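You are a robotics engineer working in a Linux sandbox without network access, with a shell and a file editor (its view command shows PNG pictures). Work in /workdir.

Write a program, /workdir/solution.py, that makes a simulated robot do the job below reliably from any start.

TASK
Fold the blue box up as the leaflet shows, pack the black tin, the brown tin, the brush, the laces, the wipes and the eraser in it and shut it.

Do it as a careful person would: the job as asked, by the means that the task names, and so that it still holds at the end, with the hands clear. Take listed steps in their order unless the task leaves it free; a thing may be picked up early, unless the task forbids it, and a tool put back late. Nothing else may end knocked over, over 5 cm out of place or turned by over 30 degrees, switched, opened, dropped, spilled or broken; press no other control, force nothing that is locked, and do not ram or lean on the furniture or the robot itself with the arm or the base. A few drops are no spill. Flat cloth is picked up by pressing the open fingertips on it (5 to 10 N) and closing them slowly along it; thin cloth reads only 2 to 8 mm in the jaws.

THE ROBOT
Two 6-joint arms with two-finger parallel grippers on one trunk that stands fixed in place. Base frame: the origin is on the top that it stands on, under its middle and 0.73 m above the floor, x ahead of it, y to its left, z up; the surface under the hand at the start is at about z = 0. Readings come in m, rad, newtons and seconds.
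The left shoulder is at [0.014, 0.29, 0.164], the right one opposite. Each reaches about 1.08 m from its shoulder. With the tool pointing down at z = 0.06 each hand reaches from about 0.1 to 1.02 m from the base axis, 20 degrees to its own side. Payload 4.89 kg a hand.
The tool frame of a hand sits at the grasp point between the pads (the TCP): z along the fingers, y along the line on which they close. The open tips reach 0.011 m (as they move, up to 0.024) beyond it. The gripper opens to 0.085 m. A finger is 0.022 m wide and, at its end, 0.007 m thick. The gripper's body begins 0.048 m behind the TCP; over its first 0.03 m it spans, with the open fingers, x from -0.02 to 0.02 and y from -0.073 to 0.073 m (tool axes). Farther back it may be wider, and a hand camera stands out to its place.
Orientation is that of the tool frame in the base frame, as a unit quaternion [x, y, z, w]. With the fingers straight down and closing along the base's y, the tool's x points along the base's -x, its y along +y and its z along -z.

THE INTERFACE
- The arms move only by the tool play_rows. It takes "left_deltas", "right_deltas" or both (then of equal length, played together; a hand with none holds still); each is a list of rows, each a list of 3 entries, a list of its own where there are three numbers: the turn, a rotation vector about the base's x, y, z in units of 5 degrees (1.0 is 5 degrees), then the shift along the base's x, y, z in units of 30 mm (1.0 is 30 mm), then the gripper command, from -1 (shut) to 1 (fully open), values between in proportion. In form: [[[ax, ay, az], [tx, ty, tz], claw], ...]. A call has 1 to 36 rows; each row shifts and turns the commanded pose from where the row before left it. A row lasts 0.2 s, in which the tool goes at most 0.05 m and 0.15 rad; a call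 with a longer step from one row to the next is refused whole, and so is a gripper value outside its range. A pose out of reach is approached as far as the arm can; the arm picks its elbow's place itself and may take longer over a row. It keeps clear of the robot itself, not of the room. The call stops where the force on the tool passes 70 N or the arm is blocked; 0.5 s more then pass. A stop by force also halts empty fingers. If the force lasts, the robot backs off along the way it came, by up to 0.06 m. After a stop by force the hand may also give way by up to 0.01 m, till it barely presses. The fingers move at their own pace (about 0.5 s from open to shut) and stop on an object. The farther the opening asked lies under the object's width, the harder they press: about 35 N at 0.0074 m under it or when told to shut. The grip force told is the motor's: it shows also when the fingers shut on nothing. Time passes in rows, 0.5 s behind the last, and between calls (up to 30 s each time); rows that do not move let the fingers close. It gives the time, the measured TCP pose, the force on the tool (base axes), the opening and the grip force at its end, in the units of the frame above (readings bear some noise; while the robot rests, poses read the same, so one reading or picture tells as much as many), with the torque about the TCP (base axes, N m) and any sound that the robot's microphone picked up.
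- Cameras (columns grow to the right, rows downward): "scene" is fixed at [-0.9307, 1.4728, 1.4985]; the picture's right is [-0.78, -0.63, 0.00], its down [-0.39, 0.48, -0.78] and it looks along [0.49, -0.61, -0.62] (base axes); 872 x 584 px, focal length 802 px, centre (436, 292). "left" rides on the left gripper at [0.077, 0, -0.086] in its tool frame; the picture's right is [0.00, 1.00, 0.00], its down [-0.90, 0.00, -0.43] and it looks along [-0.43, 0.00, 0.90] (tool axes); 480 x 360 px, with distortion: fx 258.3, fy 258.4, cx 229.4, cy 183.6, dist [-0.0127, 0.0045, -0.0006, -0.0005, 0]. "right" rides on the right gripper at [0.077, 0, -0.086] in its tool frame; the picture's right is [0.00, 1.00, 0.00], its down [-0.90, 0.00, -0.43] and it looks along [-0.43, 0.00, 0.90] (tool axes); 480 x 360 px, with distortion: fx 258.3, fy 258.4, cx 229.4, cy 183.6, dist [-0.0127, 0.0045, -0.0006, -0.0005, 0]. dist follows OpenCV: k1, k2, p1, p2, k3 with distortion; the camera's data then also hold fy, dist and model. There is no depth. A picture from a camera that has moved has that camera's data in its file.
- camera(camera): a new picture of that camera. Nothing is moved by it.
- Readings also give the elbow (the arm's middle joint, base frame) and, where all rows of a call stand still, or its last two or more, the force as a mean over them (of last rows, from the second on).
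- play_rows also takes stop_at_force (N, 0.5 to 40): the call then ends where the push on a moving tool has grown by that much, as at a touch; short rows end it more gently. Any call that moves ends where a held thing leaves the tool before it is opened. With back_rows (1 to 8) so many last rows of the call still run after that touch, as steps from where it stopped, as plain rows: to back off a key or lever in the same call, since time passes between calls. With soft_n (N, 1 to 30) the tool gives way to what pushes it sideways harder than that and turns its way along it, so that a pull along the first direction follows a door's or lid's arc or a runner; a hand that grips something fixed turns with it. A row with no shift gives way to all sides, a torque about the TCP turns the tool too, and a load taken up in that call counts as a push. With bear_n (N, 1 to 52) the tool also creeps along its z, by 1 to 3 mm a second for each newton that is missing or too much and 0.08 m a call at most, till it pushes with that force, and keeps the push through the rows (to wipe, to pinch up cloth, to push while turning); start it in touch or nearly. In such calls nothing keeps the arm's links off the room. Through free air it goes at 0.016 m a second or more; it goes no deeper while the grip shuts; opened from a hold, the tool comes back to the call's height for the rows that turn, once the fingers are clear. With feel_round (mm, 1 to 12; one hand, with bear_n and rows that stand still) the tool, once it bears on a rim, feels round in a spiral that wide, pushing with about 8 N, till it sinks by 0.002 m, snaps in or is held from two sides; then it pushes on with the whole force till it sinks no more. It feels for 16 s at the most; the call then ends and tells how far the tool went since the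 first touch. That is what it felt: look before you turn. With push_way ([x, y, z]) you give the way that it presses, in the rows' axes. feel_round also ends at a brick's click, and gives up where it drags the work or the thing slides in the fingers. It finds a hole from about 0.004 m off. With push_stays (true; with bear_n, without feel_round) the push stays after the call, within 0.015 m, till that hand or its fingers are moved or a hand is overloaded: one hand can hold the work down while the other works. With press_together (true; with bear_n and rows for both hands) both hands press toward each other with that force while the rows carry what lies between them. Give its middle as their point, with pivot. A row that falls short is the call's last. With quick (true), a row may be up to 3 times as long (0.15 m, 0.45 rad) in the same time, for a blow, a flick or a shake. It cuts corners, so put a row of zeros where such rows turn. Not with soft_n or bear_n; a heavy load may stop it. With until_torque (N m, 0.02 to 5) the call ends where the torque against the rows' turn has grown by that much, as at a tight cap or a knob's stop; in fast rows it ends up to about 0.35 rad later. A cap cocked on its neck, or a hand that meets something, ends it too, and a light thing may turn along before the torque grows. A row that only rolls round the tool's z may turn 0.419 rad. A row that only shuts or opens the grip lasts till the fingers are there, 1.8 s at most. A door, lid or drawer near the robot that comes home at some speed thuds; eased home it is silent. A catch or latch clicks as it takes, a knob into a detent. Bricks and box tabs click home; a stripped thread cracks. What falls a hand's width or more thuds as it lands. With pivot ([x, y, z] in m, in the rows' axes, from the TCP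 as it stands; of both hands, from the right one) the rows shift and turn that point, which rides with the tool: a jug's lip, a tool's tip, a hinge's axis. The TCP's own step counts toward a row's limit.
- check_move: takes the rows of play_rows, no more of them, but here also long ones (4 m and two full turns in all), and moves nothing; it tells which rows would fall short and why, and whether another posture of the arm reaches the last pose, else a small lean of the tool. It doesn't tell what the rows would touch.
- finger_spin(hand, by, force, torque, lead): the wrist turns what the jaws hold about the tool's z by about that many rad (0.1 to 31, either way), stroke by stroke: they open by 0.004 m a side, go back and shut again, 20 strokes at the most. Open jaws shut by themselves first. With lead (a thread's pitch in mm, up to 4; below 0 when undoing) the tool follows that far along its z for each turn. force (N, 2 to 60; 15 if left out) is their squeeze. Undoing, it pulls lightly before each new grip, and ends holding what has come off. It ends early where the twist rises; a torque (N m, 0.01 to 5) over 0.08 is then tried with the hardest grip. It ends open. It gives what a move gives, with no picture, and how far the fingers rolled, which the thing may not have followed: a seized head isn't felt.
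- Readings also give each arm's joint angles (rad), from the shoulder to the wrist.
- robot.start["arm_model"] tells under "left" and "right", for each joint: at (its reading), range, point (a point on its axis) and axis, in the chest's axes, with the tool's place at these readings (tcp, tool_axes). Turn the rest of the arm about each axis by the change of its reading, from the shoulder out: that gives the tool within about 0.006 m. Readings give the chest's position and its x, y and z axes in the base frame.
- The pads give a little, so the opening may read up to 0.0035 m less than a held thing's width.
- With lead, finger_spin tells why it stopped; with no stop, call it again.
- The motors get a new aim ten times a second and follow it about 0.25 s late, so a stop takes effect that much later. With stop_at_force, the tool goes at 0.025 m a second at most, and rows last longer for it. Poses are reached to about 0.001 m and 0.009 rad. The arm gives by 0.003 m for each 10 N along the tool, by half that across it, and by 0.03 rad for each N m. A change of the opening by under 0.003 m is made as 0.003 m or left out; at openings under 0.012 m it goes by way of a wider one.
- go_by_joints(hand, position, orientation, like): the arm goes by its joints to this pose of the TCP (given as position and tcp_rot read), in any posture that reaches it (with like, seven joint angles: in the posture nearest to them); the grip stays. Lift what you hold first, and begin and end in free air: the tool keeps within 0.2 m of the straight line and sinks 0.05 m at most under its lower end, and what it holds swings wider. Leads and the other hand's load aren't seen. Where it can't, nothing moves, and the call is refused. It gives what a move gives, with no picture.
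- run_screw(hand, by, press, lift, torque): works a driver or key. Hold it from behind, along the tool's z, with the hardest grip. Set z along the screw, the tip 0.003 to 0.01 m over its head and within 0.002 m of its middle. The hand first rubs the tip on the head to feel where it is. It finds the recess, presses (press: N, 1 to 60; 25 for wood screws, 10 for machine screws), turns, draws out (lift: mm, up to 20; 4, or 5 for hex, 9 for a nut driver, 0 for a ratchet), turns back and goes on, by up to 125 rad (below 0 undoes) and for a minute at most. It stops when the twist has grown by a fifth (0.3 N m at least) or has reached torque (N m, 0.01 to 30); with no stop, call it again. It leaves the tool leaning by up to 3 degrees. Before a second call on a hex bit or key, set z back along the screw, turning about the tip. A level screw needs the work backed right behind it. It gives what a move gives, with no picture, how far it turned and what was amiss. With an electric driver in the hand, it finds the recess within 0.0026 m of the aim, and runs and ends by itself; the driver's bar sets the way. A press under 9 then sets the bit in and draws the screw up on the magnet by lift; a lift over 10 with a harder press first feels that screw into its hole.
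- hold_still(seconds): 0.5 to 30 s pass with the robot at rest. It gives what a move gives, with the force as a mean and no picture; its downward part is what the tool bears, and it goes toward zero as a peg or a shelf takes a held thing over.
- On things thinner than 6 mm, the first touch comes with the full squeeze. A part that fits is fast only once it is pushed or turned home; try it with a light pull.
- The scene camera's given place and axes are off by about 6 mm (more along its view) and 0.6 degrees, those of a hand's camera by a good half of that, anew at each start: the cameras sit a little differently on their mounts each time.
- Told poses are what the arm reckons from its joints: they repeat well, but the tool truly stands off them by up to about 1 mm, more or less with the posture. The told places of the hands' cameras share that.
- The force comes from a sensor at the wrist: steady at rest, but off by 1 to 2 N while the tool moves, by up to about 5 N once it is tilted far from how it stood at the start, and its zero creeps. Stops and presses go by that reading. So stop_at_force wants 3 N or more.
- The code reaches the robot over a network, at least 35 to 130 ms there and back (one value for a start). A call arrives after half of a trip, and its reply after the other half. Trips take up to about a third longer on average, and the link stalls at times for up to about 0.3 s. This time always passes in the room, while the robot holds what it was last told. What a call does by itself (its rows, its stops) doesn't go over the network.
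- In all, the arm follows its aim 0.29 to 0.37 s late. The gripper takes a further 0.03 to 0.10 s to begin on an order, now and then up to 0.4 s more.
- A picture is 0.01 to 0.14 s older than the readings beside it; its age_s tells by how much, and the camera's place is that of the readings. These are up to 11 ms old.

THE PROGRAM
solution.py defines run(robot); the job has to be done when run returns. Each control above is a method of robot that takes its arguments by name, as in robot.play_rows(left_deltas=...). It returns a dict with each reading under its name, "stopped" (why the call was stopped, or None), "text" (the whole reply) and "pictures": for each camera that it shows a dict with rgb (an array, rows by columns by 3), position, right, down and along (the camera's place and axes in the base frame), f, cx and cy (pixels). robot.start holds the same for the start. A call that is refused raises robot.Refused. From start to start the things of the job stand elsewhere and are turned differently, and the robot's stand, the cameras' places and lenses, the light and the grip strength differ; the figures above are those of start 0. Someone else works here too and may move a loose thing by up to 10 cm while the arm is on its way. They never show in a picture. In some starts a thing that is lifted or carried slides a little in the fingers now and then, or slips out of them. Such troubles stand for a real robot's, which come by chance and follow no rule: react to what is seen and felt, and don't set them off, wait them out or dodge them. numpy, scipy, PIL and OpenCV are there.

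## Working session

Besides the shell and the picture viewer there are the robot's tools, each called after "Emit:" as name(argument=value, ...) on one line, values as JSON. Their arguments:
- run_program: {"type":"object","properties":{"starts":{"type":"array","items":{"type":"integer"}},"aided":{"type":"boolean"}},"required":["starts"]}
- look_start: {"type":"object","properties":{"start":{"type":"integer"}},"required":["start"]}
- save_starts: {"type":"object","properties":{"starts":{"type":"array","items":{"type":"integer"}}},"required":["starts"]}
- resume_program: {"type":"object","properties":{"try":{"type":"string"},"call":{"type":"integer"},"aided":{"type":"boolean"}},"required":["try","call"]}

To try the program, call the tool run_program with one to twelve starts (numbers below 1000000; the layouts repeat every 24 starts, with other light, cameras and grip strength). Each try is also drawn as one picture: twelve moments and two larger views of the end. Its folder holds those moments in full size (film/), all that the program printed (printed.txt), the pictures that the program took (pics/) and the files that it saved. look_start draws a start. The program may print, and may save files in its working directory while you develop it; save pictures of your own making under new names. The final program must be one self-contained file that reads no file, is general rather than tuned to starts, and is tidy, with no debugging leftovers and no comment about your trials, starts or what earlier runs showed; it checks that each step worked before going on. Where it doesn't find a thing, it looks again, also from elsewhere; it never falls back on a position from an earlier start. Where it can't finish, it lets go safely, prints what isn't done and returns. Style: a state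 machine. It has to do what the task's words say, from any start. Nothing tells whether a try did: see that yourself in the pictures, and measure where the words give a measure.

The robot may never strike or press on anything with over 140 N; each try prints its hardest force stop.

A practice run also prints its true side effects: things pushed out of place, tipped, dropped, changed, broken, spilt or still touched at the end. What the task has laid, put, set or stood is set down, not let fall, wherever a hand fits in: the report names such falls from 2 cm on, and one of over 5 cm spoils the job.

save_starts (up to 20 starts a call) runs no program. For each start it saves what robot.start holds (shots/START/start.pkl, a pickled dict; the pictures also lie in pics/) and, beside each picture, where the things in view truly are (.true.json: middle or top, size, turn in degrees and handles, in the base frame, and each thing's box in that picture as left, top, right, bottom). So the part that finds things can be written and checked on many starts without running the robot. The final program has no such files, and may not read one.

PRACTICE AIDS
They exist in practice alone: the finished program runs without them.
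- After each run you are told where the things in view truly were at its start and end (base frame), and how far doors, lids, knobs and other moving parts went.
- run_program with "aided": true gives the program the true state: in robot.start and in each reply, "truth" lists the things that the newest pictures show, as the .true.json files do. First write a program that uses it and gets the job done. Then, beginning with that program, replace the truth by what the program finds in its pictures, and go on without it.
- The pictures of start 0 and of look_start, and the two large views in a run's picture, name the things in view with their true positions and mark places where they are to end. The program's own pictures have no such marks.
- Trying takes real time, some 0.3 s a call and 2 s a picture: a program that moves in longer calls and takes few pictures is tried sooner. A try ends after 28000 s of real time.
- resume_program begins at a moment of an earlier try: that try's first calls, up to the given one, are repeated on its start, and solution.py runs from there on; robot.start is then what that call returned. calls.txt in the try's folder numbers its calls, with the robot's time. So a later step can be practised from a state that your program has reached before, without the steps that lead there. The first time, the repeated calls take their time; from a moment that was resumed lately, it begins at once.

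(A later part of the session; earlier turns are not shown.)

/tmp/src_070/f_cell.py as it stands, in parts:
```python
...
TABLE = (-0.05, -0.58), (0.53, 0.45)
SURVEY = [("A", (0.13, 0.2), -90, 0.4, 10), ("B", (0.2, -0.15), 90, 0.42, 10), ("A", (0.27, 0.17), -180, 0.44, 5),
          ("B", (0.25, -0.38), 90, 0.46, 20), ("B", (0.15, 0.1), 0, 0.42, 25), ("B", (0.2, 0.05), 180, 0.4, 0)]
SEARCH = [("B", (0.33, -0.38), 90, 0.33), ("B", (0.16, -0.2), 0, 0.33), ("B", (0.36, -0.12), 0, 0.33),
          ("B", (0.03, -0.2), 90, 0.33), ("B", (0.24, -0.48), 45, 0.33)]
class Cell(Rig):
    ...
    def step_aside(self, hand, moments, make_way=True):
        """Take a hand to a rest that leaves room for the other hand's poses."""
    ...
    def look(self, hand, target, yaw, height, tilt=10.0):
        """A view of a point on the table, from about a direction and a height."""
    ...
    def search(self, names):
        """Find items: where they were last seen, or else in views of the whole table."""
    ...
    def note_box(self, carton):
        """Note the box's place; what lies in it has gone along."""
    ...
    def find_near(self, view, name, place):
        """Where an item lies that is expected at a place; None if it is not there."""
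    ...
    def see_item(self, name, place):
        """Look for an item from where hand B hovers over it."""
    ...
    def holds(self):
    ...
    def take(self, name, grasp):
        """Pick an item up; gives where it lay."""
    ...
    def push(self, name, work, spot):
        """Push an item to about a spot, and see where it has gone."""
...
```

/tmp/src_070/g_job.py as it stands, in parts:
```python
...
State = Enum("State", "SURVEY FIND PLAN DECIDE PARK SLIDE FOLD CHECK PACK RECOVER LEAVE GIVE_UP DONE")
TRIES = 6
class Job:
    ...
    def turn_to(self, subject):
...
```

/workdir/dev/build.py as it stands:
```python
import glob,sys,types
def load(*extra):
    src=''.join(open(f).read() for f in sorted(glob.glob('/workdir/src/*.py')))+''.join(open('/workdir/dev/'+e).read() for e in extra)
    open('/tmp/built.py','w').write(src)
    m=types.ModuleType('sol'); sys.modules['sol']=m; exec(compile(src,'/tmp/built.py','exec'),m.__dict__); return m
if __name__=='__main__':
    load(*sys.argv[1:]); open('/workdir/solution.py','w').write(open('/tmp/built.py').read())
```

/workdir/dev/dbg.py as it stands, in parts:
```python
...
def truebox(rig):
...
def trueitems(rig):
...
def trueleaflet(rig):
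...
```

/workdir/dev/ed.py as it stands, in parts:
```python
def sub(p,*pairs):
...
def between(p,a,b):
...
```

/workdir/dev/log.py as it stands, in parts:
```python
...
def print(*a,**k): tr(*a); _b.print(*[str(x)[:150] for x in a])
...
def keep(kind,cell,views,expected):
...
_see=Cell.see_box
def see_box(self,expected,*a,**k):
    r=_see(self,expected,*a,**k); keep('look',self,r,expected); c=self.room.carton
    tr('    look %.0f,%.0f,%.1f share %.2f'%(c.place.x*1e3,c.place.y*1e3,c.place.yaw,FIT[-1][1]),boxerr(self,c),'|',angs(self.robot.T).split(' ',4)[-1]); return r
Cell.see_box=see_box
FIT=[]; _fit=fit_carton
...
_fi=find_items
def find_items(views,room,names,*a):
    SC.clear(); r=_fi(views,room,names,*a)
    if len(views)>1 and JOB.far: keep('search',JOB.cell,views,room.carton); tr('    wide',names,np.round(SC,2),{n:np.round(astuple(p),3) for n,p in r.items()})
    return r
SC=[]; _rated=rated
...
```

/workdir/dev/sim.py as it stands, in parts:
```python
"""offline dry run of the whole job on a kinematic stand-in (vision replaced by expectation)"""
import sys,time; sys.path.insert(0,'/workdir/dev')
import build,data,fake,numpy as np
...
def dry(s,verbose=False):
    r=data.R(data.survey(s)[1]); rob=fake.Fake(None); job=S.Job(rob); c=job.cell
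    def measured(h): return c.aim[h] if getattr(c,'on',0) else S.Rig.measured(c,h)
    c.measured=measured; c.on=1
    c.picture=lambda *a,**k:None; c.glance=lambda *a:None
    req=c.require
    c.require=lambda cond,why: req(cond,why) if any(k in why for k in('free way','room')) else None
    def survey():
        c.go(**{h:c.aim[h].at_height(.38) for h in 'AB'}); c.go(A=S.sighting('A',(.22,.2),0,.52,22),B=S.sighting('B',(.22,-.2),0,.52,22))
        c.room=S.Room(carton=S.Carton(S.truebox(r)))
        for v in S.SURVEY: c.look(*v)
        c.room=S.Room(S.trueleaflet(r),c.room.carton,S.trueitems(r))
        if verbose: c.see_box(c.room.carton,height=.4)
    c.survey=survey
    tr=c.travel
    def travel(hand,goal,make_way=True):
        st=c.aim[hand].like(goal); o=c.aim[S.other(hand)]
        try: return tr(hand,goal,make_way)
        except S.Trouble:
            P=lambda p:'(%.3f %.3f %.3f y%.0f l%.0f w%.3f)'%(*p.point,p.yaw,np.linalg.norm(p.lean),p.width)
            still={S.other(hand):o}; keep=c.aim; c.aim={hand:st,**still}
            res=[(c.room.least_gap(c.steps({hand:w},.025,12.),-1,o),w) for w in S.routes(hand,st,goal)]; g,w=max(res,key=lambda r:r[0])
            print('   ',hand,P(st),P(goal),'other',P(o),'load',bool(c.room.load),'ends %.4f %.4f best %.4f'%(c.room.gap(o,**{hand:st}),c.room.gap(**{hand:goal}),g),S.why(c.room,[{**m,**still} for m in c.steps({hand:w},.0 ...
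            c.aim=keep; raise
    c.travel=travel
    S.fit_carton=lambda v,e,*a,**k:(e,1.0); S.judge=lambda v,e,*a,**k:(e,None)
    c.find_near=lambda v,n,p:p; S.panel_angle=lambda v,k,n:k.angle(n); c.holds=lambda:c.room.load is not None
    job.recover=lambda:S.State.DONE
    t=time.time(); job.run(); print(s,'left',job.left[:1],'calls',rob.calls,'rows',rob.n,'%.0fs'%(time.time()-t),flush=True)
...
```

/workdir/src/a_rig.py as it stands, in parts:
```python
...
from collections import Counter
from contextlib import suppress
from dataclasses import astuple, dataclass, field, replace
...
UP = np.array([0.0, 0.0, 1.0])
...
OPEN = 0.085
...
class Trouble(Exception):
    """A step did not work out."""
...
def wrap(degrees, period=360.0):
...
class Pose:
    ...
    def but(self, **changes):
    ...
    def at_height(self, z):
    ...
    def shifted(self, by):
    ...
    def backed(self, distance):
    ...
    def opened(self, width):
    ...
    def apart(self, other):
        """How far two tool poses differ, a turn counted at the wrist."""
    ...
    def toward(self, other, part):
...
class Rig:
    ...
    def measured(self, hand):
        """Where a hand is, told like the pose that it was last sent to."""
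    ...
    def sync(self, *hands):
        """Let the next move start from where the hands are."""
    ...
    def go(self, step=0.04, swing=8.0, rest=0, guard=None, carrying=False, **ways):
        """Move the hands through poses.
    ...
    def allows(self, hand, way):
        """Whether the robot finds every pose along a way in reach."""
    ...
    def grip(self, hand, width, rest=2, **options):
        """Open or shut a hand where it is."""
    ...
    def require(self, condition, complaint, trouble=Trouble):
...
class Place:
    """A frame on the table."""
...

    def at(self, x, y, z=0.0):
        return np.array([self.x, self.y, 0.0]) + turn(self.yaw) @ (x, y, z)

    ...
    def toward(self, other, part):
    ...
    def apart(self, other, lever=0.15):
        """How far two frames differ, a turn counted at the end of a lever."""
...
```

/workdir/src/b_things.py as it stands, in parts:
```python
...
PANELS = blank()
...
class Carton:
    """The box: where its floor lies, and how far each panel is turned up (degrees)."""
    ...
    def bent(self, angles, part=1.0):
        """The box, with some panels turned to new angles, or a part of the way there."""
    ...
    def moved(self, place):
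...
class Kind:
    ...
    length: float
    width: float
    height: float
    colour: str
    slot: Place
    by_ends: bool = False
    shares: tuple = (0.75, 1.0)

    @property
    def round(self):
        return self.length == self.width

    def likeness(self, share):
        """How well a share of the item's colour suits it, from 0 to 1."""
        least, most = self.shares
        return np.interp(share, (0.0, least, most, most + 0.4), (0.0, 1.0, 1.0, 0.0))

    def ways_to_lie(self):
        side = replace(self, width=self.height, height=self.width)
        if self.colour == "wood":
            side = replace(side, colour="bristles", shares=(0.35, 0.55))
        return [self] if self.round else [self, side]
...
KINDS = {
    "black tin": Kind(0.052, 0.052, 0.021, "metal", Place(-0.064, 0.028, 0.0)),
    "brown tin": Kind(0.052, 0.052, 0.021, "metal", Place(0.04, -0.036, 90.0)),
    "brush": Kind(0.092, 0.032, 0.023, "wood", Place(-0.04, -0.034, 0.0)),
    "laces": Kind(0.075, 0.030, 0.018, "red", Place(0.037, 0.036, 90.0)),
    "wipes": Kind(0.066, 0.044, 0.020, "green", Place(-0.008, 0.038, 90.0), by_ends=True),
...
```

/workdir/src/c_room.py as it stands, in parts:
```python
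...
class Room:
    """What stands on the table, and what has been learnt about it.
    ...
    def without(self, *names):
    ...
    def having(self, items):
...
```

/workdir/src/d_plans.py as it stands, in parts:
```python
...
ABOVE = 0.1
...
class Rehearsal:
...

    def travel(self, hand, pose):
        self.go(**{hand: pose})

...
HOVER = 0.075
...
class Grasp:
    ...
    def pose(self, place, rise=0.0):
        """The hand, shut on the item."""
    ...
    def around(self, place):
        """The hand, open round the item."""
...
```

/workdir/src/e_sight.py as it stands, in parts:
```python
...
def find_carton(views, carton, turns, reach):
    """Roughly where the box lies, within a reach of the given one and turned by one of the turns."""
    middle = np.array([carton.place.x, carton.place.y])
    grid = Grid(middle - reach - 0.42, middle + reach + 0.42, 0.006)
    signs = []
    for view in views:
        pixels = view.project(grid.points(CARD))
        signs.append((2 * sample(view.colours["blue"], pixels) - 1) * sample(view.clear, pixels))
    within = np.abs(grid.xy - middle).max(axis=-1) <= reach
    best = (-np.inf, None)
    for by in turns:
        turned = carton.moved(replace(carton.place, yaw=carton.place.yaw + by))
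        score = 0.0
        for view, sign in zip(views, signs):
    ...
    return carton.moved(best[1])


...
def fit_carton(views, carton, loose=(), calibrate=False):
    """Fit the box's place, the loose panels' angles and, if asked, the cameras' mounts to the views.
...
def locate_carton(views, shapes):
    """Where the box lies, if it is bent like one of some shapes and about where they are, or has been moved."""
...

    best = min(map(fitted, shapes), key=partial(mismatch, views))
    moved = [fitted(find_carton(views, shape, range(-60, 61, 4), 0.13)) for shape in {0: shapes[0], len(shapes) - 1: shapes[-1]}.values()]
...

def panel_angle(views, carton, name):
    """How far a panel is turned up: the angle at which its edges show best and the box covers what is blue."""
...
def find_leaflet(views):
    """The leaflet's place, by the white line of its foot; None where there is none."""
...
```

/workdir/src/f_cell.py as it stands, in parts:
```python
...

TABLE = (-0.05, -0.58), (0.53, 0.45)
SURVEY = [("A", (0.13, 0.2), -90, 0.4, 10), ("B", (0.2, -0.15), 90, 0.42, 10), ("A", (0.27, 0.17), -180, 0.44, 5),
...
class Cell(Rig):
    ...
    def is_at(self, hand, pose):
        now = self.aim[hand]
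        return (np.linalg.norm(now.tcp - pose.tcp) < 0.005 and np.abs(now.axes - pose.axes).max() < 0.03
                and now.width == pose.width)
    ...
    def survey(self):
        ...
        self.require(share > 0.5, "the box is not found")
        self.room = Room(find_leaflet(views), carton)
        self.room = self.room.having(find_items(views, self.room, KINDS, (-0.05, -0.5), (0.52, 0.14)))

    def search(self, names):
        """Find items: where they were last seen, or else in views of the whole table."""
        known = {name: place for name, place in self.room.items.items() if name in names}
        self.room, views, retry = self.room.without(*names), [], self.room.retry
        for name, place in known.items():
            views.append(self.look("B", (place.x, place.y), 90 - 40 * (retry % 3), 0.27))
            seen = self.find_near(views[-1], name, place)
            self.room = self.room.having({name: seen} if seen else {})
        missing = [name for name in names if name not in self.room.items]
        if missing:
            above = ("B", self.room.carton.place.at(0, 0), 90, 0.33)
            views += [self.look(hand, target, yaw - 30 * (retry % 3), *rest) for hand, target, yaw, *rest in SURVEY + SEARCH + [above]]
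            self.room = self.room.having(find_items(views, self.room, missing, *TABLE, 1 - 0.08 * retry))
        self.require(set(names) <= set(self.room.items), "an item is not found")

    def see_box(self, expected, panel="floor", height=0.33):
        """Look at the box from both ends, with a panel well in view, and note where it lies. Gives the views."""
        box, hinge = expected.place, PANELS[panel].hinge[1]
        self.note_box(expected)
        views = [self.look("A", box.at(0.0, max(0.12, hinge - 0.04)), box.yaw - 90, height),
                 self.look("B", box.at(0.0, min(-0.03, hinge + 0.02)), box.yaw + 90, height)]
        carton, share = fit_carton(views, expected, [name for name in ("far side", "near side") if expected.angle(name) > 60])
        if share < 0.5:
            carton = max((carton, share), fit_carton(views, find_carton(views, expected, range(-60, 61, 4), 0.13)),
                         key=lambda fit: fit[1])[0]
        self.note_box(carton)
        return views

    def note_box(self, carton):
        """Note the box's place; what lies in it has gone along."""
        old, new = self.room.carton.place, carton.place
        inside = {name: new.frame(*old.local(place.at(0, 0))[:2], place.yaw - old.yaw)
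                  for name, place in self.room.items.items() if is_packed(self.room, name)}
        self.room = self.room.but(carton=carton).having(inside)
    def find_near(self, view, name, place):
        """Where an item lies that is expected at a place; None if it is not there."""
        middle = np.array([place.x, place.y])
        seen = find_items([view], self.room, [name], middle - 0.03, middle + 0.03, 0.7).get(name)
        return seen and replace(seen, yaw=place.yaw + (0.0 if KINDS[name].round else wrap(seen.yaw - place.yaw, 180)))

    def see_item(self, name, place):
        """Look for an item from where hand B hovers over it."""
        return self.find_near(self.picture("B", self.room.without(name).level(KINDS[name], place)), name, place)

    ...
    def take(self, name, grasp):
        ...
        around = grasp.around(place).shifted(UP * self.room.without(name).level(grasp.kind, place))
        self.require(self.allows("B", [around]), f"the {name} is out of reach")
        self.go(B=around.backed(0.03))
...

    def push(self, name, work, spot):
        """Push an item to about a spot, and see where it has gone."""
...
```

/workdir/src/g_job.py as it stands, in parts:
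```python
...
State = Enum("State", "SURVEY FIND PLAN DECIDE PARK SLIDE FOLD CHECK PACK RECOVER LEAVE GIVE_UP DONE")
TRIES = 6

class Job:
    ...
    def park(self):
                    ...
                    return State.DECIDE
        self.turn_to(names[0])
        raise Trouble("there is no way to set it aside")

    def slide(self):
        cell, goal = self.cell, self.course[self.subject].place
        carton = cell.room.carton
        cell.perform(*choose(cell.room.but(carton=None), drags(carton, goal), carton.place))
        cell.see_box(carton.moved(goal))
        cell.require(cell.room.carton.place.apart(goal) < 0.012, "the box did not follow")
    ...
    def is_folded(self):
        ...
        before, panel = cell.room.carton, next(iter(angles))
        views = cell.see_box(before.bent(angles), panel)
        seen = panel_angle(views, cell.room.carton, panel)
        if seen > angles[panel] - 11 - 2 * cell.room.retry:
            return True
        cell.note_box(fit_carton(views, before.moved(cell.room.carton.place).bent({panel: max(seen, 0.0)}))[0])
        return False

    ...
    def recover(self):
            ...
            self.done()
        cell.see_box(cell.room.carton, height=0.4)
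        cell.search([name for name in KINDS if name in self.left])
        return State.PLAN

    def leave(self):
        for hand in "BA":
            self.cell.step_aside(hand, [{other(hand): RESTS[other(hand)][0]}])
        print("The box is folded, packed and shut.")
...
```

```bash
cd /workdir && cat > /tmp/ed3.py <<'E'
import sys; sys.path.insert(0,'/workdir/dev')
from ed import sub,between
A,B,C,D,E_,F,G=['/workdir/src/'+n for n in('a_rig.py','b_things.py','c_room.py','d_plans.py','e_sight.py','f_cell.py','g_job.py')]
sub(E_,(between(E_,'    best = min(map(fitted, shapes)','def panel_angle'),'''    moved = [find_carton(views, shape, range(-60, 61, 4), 0.13) for shape in shapes[::2]]
    return min(map(fitted, shapes + moved), key=partial(mismatch, views)).place


'''))
sub(F,
('TABLE = (-0.05, -0.58), (0.53, 0.45)','TABLE = (-0.05, -0.52), (0.53, 0.45)'),
(between(F,'        now = self.aim[hand]\n        return (np','\n    def travel'),'''        return self.aim[hand].apart(pose) < 0.007 and self.aim[hand].width == pose.width
'''),
('''        self.room = Room(find_leaflet(views), carton)
        self.room = self.room.having(find_items(views, self.room, KINDS, (-0.05, -0.5), (0.52, 0.14)))
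''','''        self.room = find_items(views, Room(find_leaflet(views), carton), KINDS, (-0.05, -0.5), (0.52, 0.14))
'''),
(between(F,'    def search(self','    def note_box'),'''    def search(self, names):
        """Find items: where they were last seen, or else round about there, or else in views of the whole table."""
        last = {name: place for name, place in self.room.items.items() if name in names}
        self.room, retry = self.room.without(*names), self.room.retry
        askew = 30 * (retry % 3)
        for name, place in last.items():
            if name not in self.room.fallen:
                seen = self.find_near(self.look("B", place.xy, 90 - askew, 0.27), name, place)
                self.room = self.room.having({name: seen} if seen else {})
        for name, place in last.items():
            if name not in self.room.items:
                views = [self.look("B", place.xy, yaw - askew, 0.3) for yaw in (0, 90, 180)]
                self.room = find_items(views, self.room, [name], place.xy - 0.13, place.xy + 0.13, 1.1, tumbled=True)
        missing = [name for name in names if name not in self.room.items]
        if missing:
            sights = SURVEY + SEARCH + [("B", self.room.carton.place.xy, 90, 0.33)]
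            views = [self.look(hand, target, yaw - askew, *rest) for hand, target, yaw, *rest in sights]
            self.room = find_items(views, self.room, missing, *TABLE, 1 - 0.06 * retry, tumbled=True)
        self.require(set(names) <= set(self.room.items), "an item is not found")

    def see_box(self, shapes, panel="floor", height=0.33):
        """Look at the box from both ends, with a panel well in view, and note where it lies. Gives the views.

        The first of the shapes is the one expected.
        """
        box, hinge = shapes[0].place, PANELS[panel].hinge[1]
        self.note_box(shapes[0])
        views = [self.look("A", box.at(0.0, max(0.12, hinge - 0.04)), box.yaw - 90, height),
                 self.look("B", box.at(0.0, min(-0.03, hinge + 0.02)), box.yaw + 90, height)]
        self.note_box(shapes[0].moved(locate_carton(views, shapes)))
        return views

'''),
(between(F,'        middle = np.array([place.x, place.y])\n        seen = find_items','\n    def see_item'),'''        def near(spot):
            return find_items([view], self.room, [name], spot.xy - 0.03, spot.xy + 0.03, 0.7).items.get(name)

        seen = near(place)
        if seen and seen.apart(place, 0.0) > 0.02:
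            seen = near(seen)
        return seen and replace(seen, yaw=place.yaw + (0.0 if KINDS[name].round else wrap(seen.yaw - place.yaw, 180)))
'''),
('level(KINDS[name], place)), name','level(self.room.kinds[name], place)), name'),
(between(F,'        self.require(self.allows("B", [around])','    def push('),'''        self.require(self.allows("B", [around, around.shifted(UP * 0.04)]), f"the {name} is out of reach", NoWay)
        self.go(B=around.backed(0.03))
        self.sync("B")
        self.go(B=around, step=0.005, guard=8)
        self.grip("B", grasp.span - 0.012)
        self.room = self.room.without(name).but(load=grasp)
        self.require(self.holds(), f"the {name} is not in the fingers")
        self.go(B=self.aim["B"].shifted(UP * 0.04), step=0.02, carrying=True)
        return place

    def put(self, name, place):
        """Set the carried item down, and see where it lies."""
        grasp = self.room.load
        level = self.room.level(grasp.kind, place)
        down = grasp.pose(place, level).opened(self.aim["B"].width)
        self.travel("B", down.shifted(UP * (0.07 if level else 0.04)))
        self.require(self.holds(), f"the {name} has slipped out")
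        try:
            self.go(B=down, step=0.005, guard=6, carrying=True)
        except Bump:
            self.require(self.measured("B").point[2] - down.point[2] < 0.008, f"something lies under the {name}")
        self.require(self.holds(), f"the {name} has slipped out")
        self.grip("B", grasp.span + 0.005)
        self.room = self.room.but(load=None, fallen=self.room.fallen - {name}).having({name: place})
        self.go(B=self.aim["B"].shifted(UP * HOVER), step=0.02)
        self.grip("B", min(OPEN, grasp.span + 0.03))
        seen = self.see_item(name, place)
        self.require(seen, f"the {name} is not seen where it was set down")
        self.room = self.room.having({name: seen})

    def carry(self, name, grasp, goal):
        """Take an item to a place; if it cannot be set down there, it goes back."""
        start = self.room.items[name]
        self.step_aside("A", [{"B": grasp.pose(start.toward(goal, part), HOVER)} for part in np.linspace(0, 1, 5)])
        with self.handling(name, grasp.around(start)):
            start = self.take(name, grasp)
        try:
            with self.handling(name, grasp.pose(goal)):
                self.put(name, goal)
        except Trouble:
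            if self.holds():
                with self.handling(name, grasp.pose(start)):
                    self.room = self.room.without(name)
                    self.go(B=self.aim["B"].at_height(ABOVE), carrying=True)
                    self.put(name, start)
            raise

    @contextmanager
    def handling(self, name, pose):
        """Where work at a pose fails, note that the pose is out of reach, and where the item may come to lie."""
        try:
            yield
        except Trouble as trouble:
            if isinstance(trouble, NoWay):
                self.room = self.room.but(barred=(*self.room.barred, pose))
            if self.room.load:
                under = Place(*self.aim["B"].point[:2], 0.0)
                self.room = self.room.having({name: under}).but(fallen=self.room.fallen | {name})
            raise

'''))
sub(A,('from contextlib import suppress','from contextlib import contextmanager, suppress'),
('''    def at(self, x, y, z=0.0):
        return np.array([self.x''','''    @property
    def xy(self):
        return np.array([self.x, self.y])

    def at(self, x, y, z=0.0):
        return np.array([self.x'''))
sub(E_,('''    middle = np.array([carton.place.x, carton.place.y])
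''','''    middle = carton.place.xy
'''))
sub(G,
('TRIES = 6','TRIES = 7'),
('''        self.turn_to(names[0])
        raise Trouble("there is no way to set it aside")
''','''        self.turn_to(names[0])
        cell.require(cell.room.fallen, "there is no way to set it aside")
        cell.room = cell.room.but(fallen=frozenset())
        return State.DECIDE
'''),
('cell.see_box(carton.moved(goal))','cell.see_box([carton.moved(goal)])'),
('''        views = cell.see_box(before.bent(angles), panel)
''','''        views = cell.see_box([before.bent(angles, part) for part in (1.0, 0.55, 0.1)], panel)
'''),
('''        cell.note_box(fit_carton(views, before.moved(cell.room.carton.place).bent({panel: max(seen, 0.0)}))[0])
''','''        cell.note_box(before.moved(cell.room.carton.place).bent({panel: max(seen, 0.0)}))
'''),
('''        cell.see_box(cell.room.carton, height=0.4)
''','''        cell.see_box([cell.room.carton], height=0.4)
'''),
('''        cell.search([name for name in KINDS if name in self.left])
        return State.PLAN

    def leave''','''        cell.search([name for name in KINDS if name in self.left])
        if cell.room.retry >= TRIES - 2:
            cell.room = cell.room.but(fallen=frozenset())
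        return State.PLAN

    def leave'''))
L='/workdir/dev/log.py'
sub(L,("def see_box(self,expected,*a,**k):\n    r=_see(self,expected,*a,**k); keep('look',self,r,expected)","def see_box(self,shapes,*a,**k):\n    r=_see(self,shapes,*a,**k); keep('look',self,r,shapes[0])"),
("'    look %.0f,%.0f,%.1f share %.2f'%(c.place.x*1e3,c.place.y*1e3,c.place.yaw,FIT[-1][1])","'    look %.0f,%.0f,%.1f'%(c.place.x*1e3,c.place.y*1e3,c.place.yaw)"),
("def find_items(views,room,names,*a):\n    SC.clear(); r=_fi(views,room,names,*a)","def find_items(views,room,names,*a,**k):\n    SC.clear(); r=_fi(views,room,names,*a,**k)"),
("{n:np.round(astuple(p),3) for n,p in r.items()})","{n:(np.round(astuple(p),3),r.kinds[n].height) for n,p in r.items.items() if n in names})"))
sub('/workdir/dev/sim.py',("c.see_box(c.room.carton,height=.4)","c.see_box([c.room.carton],height=.4)"),("S.judge=lambda v,e,*a,**k:(e,None)","S.locate_carton=lambda v,sh:sh[0].place"),("c.require=lambda cond,why: req","c.require=lambda cond,why,*a: req"))
E
python /tmp/ed3.py; cat > /tmp/v4.py <<'E'
import sys,time; sys.path.insert(0,'/workdir/dev')
import build,logs,pickle,glob,data,numpy as np
S=build.load('dbg.py'); M=pickle.load(open('/workdir/dev/mounts.pkl','rb'))
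R=[]; _r=S.rated
def rated(v,t,k,g):
    r=_r(v,t,k,g); R.append((k,r)); return r
S.rated=rated
for s in range(24):
    vs,r,_=data.views(S,s,M[s]); T=S.trueitems(r); room=S.Room(S.trueleaflet(r),S.Carton(S.truebox(r)))
    wide=vs[:8]; o=[]
    for tum in(False,True):
        R.clear(); out=S.find_items(wide,room,S.KINDS,(-.05,-.5),(.52,.14),1.0,tum)
        o.append(' '.join('%s%s'%('%.0f'%(out.items[n].apart(T[n],0)*1e3) if n in out.items else '--','!' if out.kinds[n]!=S.KINDS[n] else '') for n in S.KINDS))
    best={}
    for k,(sc,p) in R: best[k]=max(best.get(k,0),sc)
    print(s,' | '.join(o),' ',' '.join('%s:%s'%(n[:5],'/'.join('%.2f'%best[k] for k in S.KINDS[n].ways_to_lie())) for n in S.KINDS),flush=True)
E
python /tmp/v4.py
```

```text
0 1 1 1 1 1 1 | 1 1 1 1 1 1   black:3.14 brown:3.02 brush:1.87/1.13 laces:1.76/1.23 wipes:1.74/1.47 erase:1.62/1.42
1 1 1 1 0 0 0 | 1 1 1 0 0 0   black:2.69 brown:2.64 brush:1.61/0.80 laces:1.66/1.23 wipes:1.70/1.25 erase:1.56/1.25
2 0 1 1 1 1 1 | 0 1 1 1 1 1   black:2.93 brown:2.70 brush:1.87/0.98 laces:1.66/1.43 wipes:1.69/1.23 erase:1.61/1.30
3 1 1 0 1 0 1 | 1 1 0 1 0 1   black:2.60 brown:2.35 brush:1.87/1.18 laces:1.61/1.22 wipes:1.74/1.40 erase:1.64/1.30
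4 3 2 2 3 2 3 | 3 2 2 3 2 3   black:2.84 brown:2.39 brush:1.41/1.12 laces:1.54/1.30 wipes:1.67/1.24 erase:1.60/1.23
5 1 2 1 1 2 2 | 1 2 1 1 2 2   black:2.82 brown:2.45 brush:1.91/0.72 laces:1.66/1.18 wipes:1.71/1.24 erase:1.63/1.35
6 2 3 3 3 2 3 | 2 3 3 3 2 3   black:2.89 brown:2.26 brush:1.52/1.12 laces:1.63/1.37 wipes:1.67/1.25 erase:1.60/1.19
7 2 2 3 2 2 3 | 2 2 3 2 2 3   black:2.86 brown:2.48 brush:1.65/1.18 laces:1.61/1.33 wipes:1.74/1.37 erase:1.64/1.37
8 1 1 2 1 1 1 | 1 1 2 1 1 1   black:2.87 brown:2.46 brush:1.64/0.89 laces:1.61/1.20 wipes:1.72/1.26 erase:1.66/1.39
9 1 1 2 1 2 2 | 1 1 2 1 2 2   black:2.67 brown:2.32 brush:1.49/1.06 laces:1.64/1.47 wipes:1.75/1.34 erase:1.61/1.24
10 1 1 1 1 1 1 | 1 1 1 1 1 1   black:2.91 brown:2.63 brush:1.84/1.07 laces:1.62/1.23 wipes:1.69/1.24 erase:1.59/1.17
11 1 0 1 1 0 1 | 1 0 1 1 0 1   black:3.14 brown:3.06 brush:1.41/0.94 laces:1.65/1.29 wipes:1.67/1.43 erase:1.62/1.36
12 1 1 2 1 1 1 | 1 1 2 1 1 1   black:2.68 brown:2.60 brush:1.72/0.57 laces:1.66/1.30 wipes:1.67/1.30 erase:1.60/1.29
13 2 2 2 2 1 1 | 2 2 2 2 1 1   black:2.75 brown:2.22 brush:1.57/0.98 laces:1.57/1.24 wipes:1.67/1.34 erase:1.61/1.26
14 1 1 0 1 1 1 | 1 1 0 1 1 1   black:2.97 brown:2.85 brush:1.72/1.35 laces:1.70/1.31 wipes:1.72/1.25 erase:1.64/1.25
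15 2 2 1 1 2 1 | 2 2 1 1 2 1   black:2.23 brown:2.19 brush:1.90/1.27 laces:1.59/1.38 wipes:1.63/1.24 erase:1.61/1.29
16 1 1 1 0 1 0 | 1 1 1 0 1 0   black:2.88 brown:2.65 brush:1.91/1.08 laces:1.65/1.17 wipes:1.70/1.31 erase:1.61/1.20
17 1 1 0 1 1 1 | 1 1 0 1 1 1   black:2.34 brown:1.97 brush:1.75/0.91 laces:1.59/1.21 wipes:1.67/1.21 erase:1.57/1.15
18 1 1 2 2 2 1 | 1 1 2 2 2 1   black:2.99 brown:2.53 brush:1.89/1.28 laces:1.63/1.51 wipes:1.69/1.40 erase:1.62/1.32
19 1 1 0 1 1 1 | 1 1 0 1 1 1   black:2.55 brown:2.55 brush:1.76/0.88 laces:1.53/1.26 wipes:1.73/1.28 erase:1.61/1.25
20 1 1 2 2 1 2 | 1 1 2 2 1 2   black:2.58 brown:2.59 brush:1.45/0.86 laces:1.61/1.22 wipes:1.73/1.32 erase:1.57/1.18
21 1 1 1 0 2 2 | 1 1 1 0 2 2   black:2.68 brown:2.28 brush:1.94/0.99 laces:1.48/1.24 wipes:1.66/1.25 erase:1.60/1.26
22 1 1 1 1 0 0 | 1 1 1 1 0 0   black:2.79 brown:2.45 brush:1.79/0.67 laces:1.65/1.33 wipes:1.70/1.23 erase:1.63/1.23
23 0 0 1 0 1 1 | 0 0 1 0 1 1   black:1.81 brown:1.70 brush:1.78/1.11 laces:1.58/1.35 wipes:1.71/1.21 erase:1.59/1.18
```

```bash
cd /workdir
(OMP_NUM_THREADS=1 python dev/sim.py "range(0,12)" > /tmp/s1.txt 2>&1 & OMP_NUM_THREADS=1 python dev/sim.py "range(12,24)" > /tmp/s2.txt 2>&1; wait); cat /tmp/s1.txt /tmp/s2.txt | grep -v "^The box"
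```

```text
0 left [] calls 433 rows 3408 49s
1 left [] calls 391 rows 3110 17s
2 left [] calls 444 rows 3513 52s
3 left [] calls 431 rows 3393 45s
4 left [] calls 432 rows 3429 29s
5 left [] calls 422 rows 3377 17s
6 left [] calls 449 rows 3559 40s
7 left [] calls 423 rows 3392 51s
8 left [] calls 443 rows 3503 33s
9 left [] calls 422 rows 3361 41s
10 left [] calls 445 rows 3600 31s
11 left [] calls 412 rows 3274 22s
12 left [] calls 422 rows 3389 31s
13 left [] calls 431 rows 3478 31s
14 left [] calls 425 rows 3383 35s
15 left [] calls 451 rows 3612 48s
16 left [] calls 424 rows 3337 40s
17 left [] calls 422 rows 3310 16s
18 left [] calls 403 rows 3182 16s
19 left [] calls 458 rows 3585 41s
20 left [] calls 455 rows 3585 48s
21 left [] calls 412 rows 3311 34s
22 left [] calls 411 rows 3222 29s
23 left [] calls 423 rows 3387 37s
```

```bash
cd /workdir && python dev/build.py dbg.py log.py && cp -r src /tmp/src_072
```

```text
(no output)
```

Emit:
run_program(starts=[1,12,18,21,0,5,7,8,11,13,14,16], aided=true)

```text
start 1: the program ran to its end; ended at 1158 s after 659 calls; force stops 0; side effects: none; picture: runs/072_start1/film.png
truly, at the start (base frame, m): blue box middle [0.233, -0.122, 0.002], turned -172.0 degrees; black tin middle [0.279, 0.171, 0.011], turned -30.0 degrees; blue box inside top [0.233, -0.124, 0.003], turned -172.0 degrees; brown tin middle [0.19, 0.247, 0.011], turned 170.0 degrees; brush middle [0.269, 0.328, 0.012], turned 156.0 degrees; laces middle [0.019, 0.128, 0.009], turned 82.0 degrees; wipes middle [0.153, 0.163, 0.01], turned -164.0 degrees; eraser middle [0.381, 0.14, 0.009], turned -50.0 degrees; blue box left front ear middle [0.349, 0.007, 0.002], turned to -0.0 degrees (shut 90.0, open 0.0);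 blue box left side middle [0.365, -0.104, 0.002], turned to 0.0 degrees (shut 90.0, open 0.0); blue box left back ear middle [0.38, -0.216, 0.002], turned to 0.0 degrees (shut 90.0, open 0.0); blue box front wall middle [0.218, -0.01, 0.002], turned to -0.0 degrees (shut 90.0, open 0.0); blue box wall top middle [0.214, 0.02, 0.002], turned to -0.0 degrees (shut 90.0, open 0.0); blue box inner wall middle [0.21, 0.049, 0.002], turned to -0.0 degrees (shut 90.0, open 0.0); blue box back wall middle [0.248, -0.234, 0.002], turned to -0.0 degrees (shut 90.0, open 0.0)
truly, at the end (base frame, m): blue box wall top middle [0.22, 0.177, 0.055], turned to 89.0 degrees (shut 90.0, open 0.0); blue box front wall middle [0.22, 0.18, 0.028], turned to 89.5 degrees (shut 90.0, open 0.0); blue box inner wall middle [0.22, 0.173, 0.029], turned to 90.6 degrees (shut 90.0, open 0.0); blue box lid flap middle [0.22, 0.169, 0.03], turned to 86.3 degrees (shut 90.0, open 0.0); blue box lid middle [0.219, 0.086, 0.053], turned to 93.2 degrees (shut 90.0, open 0.0); blue box left lid wing middle [0.32, 0.088, 0.033], turned to 92.3 degrees (shut 90.0, open 0.0); blue box left side middle [0.326, 0.092, 0.028], turned to 89.8 degrees (shut 90.0, open 0.0); blue box right lid wing middle [0.118, 0.091, 0.033], turned to 93.8 degrees (shut 90.0, open 0.0); blue box right side middle [0.112, 0.095, 0.028], turned to 89.5 degrees (shut 90.0, open 0.0); blue box back wall middle [0.218, 0.006, 0.028], turned to 87.7 degrees (shut 90.0, open 0.0)
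truly, parts that move: blue box left front ear turns from 90 (shut) to 0 (open) degrees: -0 at the start, -1.2 to 146.6 on the way, 89.6 at the end; blue box left side turns from 90 (shut) to 0 (open) degrees: 0 at the start, 0 to 134.9 on the way, 89.8 at the end; blue box left back ear turns from 90 (shut) to 0 (open) degrees: 0 at the start, -1.2 to 144.6 on the way, 89.5 at the end; blue box front wall turns from 90 (shut) to 0 (open) degrees: -0 at the start, -0.1 to 90.5 on the way, 89.5 at the end; blue box wall top turns from 90 (shut) to 0 (open) degrees: -0 at the start, -2.6 to 95 on the way, 89 at the end; blue box inner wall turns from 90 (shut) to 0 (open) degrees: -0 at the start, -0 to 126.9 on the way, 90.6 at the end; blue box back wall turns from 90 (shut) to 0 (open) degrees: -0 at the start, -0.5 to 87.7 on the way, 87.7 at the end; blue box left lid wing turns from 90 (shut) to 0 (open) degrees: 0 at the start, 0 to 156.1 on the way, 92.3 at the end
slide (far back ear): the box seems to have moved
The box is folded, packed and shut.

start 12: the program ran to its end; ended at 1133 s after 699 calls; force stops 7, the hardest at 92 N; side effects: none; picture: runs/072_start12/film.png
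truly, at the start (base frame, m): blue box middle [0.153, 0.222, 0.002], turned 10.0 degrees; black tin middle [0.191, -0.249, 0.011], turned 104.0 degrees; blue box inside top [0.152, 0.224, 0.003], turned 10.0 degrees; brown tin middle [0.222, -0.036, 0.011], turned 23.0 degrees; brush middle [0.395, -0.119, 0.012], turned -66.0 degrees; laces middle [0.094, -0.055, 0.009], turned -126.0 degrees; wipes middle [0.321, -0.014, 0.01], turned -115.0 degrees; leaflet middle [0.573, 0.177, 0.133], turned -73.0 degrees; finished boot middle [0.637, -0.41, 0.045], turned -82.0 degrees; blue box right back ear middle [0.264, 0.356, 0.002], turned to 0.0 degrees (shut 90.0, open 0.0); blue box right lid wing middle [0.235, 0.465, 0.002], turned to 0.0 degrees (shut 90.0, open 0.0); blue box front wall middle [0.172, 0.111, 0.002], turned to -0.0 degrees (shut 90.0, open 0.0); blue box back wall middle [0.133, 0.334, 0.002], turned to -0.0 degrees (shut 90.0, open 0.0); blue box wall top middle [0.177, 0.081, 0.002], turned to -0.0 degrees (shut 90.0, open 0.0)
truly, at the end (base frame, m): blue box middle [0.204, 0.003, 0.002], turned 2.0 degrees; black tin middle [0.26, -0.36, 0.011], turned 103.0 degrees; blue box inside top [0.204, 0.005, 0.003], turned 2.0 degrees; brown tin middle [0.364, -0.405, 0.011], turned 23.0 degrees; laces middle [0.305, -0.45, 0.009], turned -45.0 degrees; wipes middle [0.365, -0.255, 0.01], turned 180.0 degrees; blue box left back ear middle [0.078, 0.109, 0.025], turned to -21.3 degrees (shut 90.0, open 0.0); blue box left front ear middle [0.096, -0.113, 0.028], turned to -0.0 degrees (shut 90.0, open 0.0); blue box left side middle [0.092, -0.001, 0.028], turned to 78.8 degrees (shut 90.0, open 0.0); blue box left lid wing middle [0.073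, 0.223, 0.002], turned to 0.1 degrees (shut 90.0, open 0.0); blue box front wall middle [0.208, -0.11, 0.002], turned to 0.1 degrees (shut 90.0, open 0.0); blue box wall top middle [0.209, -0.14, 0.002], turned to 0.0 degrees (shut 90.0, open 0.0); blue box back wall middle [0.2, 0.116, 0.002], turned to 0.2 degrees (shut 90.0, open 0.0); blue box inner wall middle [0.21, -0.169, 0.002], turned to -0.0 degrees (shut 90.0, open 0.0); blue box lid middle [0.196, 0.224, 0.002], turned to -0.3 degrees (shut 90.0, open 0.0); blue box right front ear middle [0.289, -0.08, 0.033], turned to 85.0 degrees (shut 90.0, open 0.0)
truly, parts that move: blue box right back ear turns from 90 (shut) to 0 (open) degrees: 0 at the start, -1.2 to 144.4 on the way, 84.5 at the end; blue box right lid wing turns from 90 (shut) to 0 (open) degrees: 0 at the start, 0 to 0 on the way, 0 at the end; blue box front wall turns from 90 (shut) to 0 (open) degrees: -0 at the start, -0 to 0.2 on the way, 0.1 at the end; blue box back wall turns from 90 (shut) to 0 (open) degrees: -0 at the start, -0.2 to 1.2 on the way, 0.2 at the end; blue box wall top turns from 90 (shut) to 0 (open) degrees: -0 at the start, -0 to -0 on the way, 0 at the end; blue box right front ear turns from 90 (shut) to 0 (open) degrees: -0 at the start, -1.2 to 144.4 on the way, 85 at the end; blue box right side turns from 90 (shut) to 0 (open) degrees: 0 at the start, 0 to 134.9 on the way, 79.4 at the end; blue box inner wall turns from 90 (shut) to 0 (open) degrees: -0 at the start, -0 to -0 on the way, -0 at the end
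park (wipes): stopped in row 6 (right hand): the held thing left the tool; the commanded pose is now the measured one
park (eraser): stopped in row 2 (right hand): the held thing left the tool; the commanded pose is now the measured one
fold (near back ear): stopped in row 2 (left hand): the force on the tool passed its limit at 70 N (the readings are from after the stop); the command
fold (near back ear): stopped in row 3 (left hand): the force on the tool passed its limit at 92 N (the readings are from after the stop); the command
fold (near back ear): stopped in row 2 (left hand): the force on the tool passed its limit at 70 N (the readings are from after the stop); the command
fold (near back ear): stopped in row 2 (left hand): the force on the tool passed its limit at 70 N (the readings are from after the stop); the command
fold (near back ear): stopped in row 3 (left hand): the force on the tool passed its limit at 78 N (the readings are from after the stop); the command
fold (near back ear): stopped in row 2 (left hand): the force on the tool passed its limit at 70 N (the readings are from after the stop); the command
fold (near back ear): stopped in row 2 (left hand): the force on the tool passed its limit at 70 N (the readings are from after the stop); the command
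Not done: near back ear, near front ear, inner wall, front wall, tabs, far wing, near wing, flap, black tin, brown tin, brush, laces, wipes, eraser, lid

start 18: the program ran to its end; ended at 1213 s after 691 calls; force stops 0; side effects: none; picture: runs/072_start18/film.png
truly, at the start (base frame, m): blue box middle [0.242, 0.04, 0.002], turned 37.0 degrees; black tin middle [0.408, -0.196, 0.011], turned -154.0 degrees; blue box inside top [0.241, 0.042, 0.003], turned 37.0 degrees; brown tin middle [0.071, -0.149, 0.011], turned 161.0 degrees; brush middle [0.068, -0.26, 0.012], turned 166.0 degrees; laces middle [0.225, -0.412, 0.009], turned 156.0 degrees; wipes middle [0.196, -0.212, 0.01], turned -170.0 degrees; eraser middle [0.348, -0.369, 0.009], turned 58.0 degrees; leaflet middle [0.599, -0.01, 0.133], turned -83.0 degrees; finished boot middle [0.637, -0.51, 0.045], turned -82.0 degrees; blue box right front ear middle [0.416, 0.031, 0.002], turned to -0.0 degrees (shut 90.0, open 0.0); blue box inner wall middle [0.347, -0.097, 0.002], turned to -0.0 degrees (shut 90.0, open 0.0); blue box wall top middle [0.329, -0.074, 0.002], turned to -0.0 degrees (shut 90.0, open 0.0); blue box right side middle [0.348, 0.121, 0.002], turned to 0.0 degrees (shut 90.0, open 0.0); blue box front wall middle [0.311, -0.05, 0.002], turned to -0.0 degrees (shut 90.0, open 0.0)
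truly, at the end (base frame, m): blue box wall top middle [0.219, -0.175, 0.055], turned to 85.0 degrees (shut 90.0, open 0.0); blue box front wall middle [0.219, -0.178, 0.028], turned to 89.5 degrees (shut 90.0, open 0.0); blue box inner wall middle [0.219, -0.171, 0.029], turned to 94.2 degrees (shut 90.0, open 0.0); blue box lid flap middle [0.22, -0.167, 0.03], turned to 86.7 degrees (shut 90.0, open 0.0); blue box lid middle [0.22, -0.084, 0.053], turned to 93.1 degrees (shut 90.0, open 0.0); blue box right lid wing middle [0.322, -0.089, 0.033], turned to 91.3 degrees (shut 90.0, open 0.0); blue box right side middle [0.327, -0.093, 0.028], turned to 89.9 degrees (shut 90.0, open 0.0); blue box left lid wing middle [0.119, -0.087, 0.033], turned to 92.7 degrees (shut 90.0, open 0.0); blue box left side middle [0.113, -0.09, 0.028], turned to 89.4 degrees (shut 90.0, open 0.0); blue box back wall middle [0.221, -0.004, 0.028], turned to 87.7 degrees (shut 90.0, open 0.0); leaflet middle [0.599, -0.01, 0.133], turned -83.0 degrees
truly, parts that move: blue box right front ear turns from 90 (shut) to 0 (open) degrees: -0 at the start, -2 to 145.3 on the way, 89.6 at the end; blue box inner wall turns from 90 (shut) to 0 (open) degrees: -0 at the start, -0 to 126.6 on the way, 94.2 at the end; blue box wall top turns from 90 (shut) to 0 (open) degrees: -0 at the start, -1.6 to 91.1 on the way, 85 at the end; blue box right side turns from 90 (shut) to 0 (open) degrees: 0 at the start, 0 to 135.4 on the way, 89.9 at the end; blue box front wall turns from 90 (shut) to 0 (open) degrees: -0 at the start, -0.1 to 90.5 on the way, 89.5 at the end; blue box right back ear turns from 90 (shut) to 0 (open) degrees: 0 at the start, -2 to 145.8 on the way, 89.5 at the end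; blue box left front ear turns from 90 (shut) to 0 (open) degrees: -0 at the start, -1.1 to 149.9 on the way, 89.6 at the end; blue box left side turns from 90 (shut) to 0 (open) degrees: 0 at the start, 0 to 134.8 on the way, 89.4 at the end
pack (black tin): the black tin is not in the fingers
The box is folded, packed and shut.

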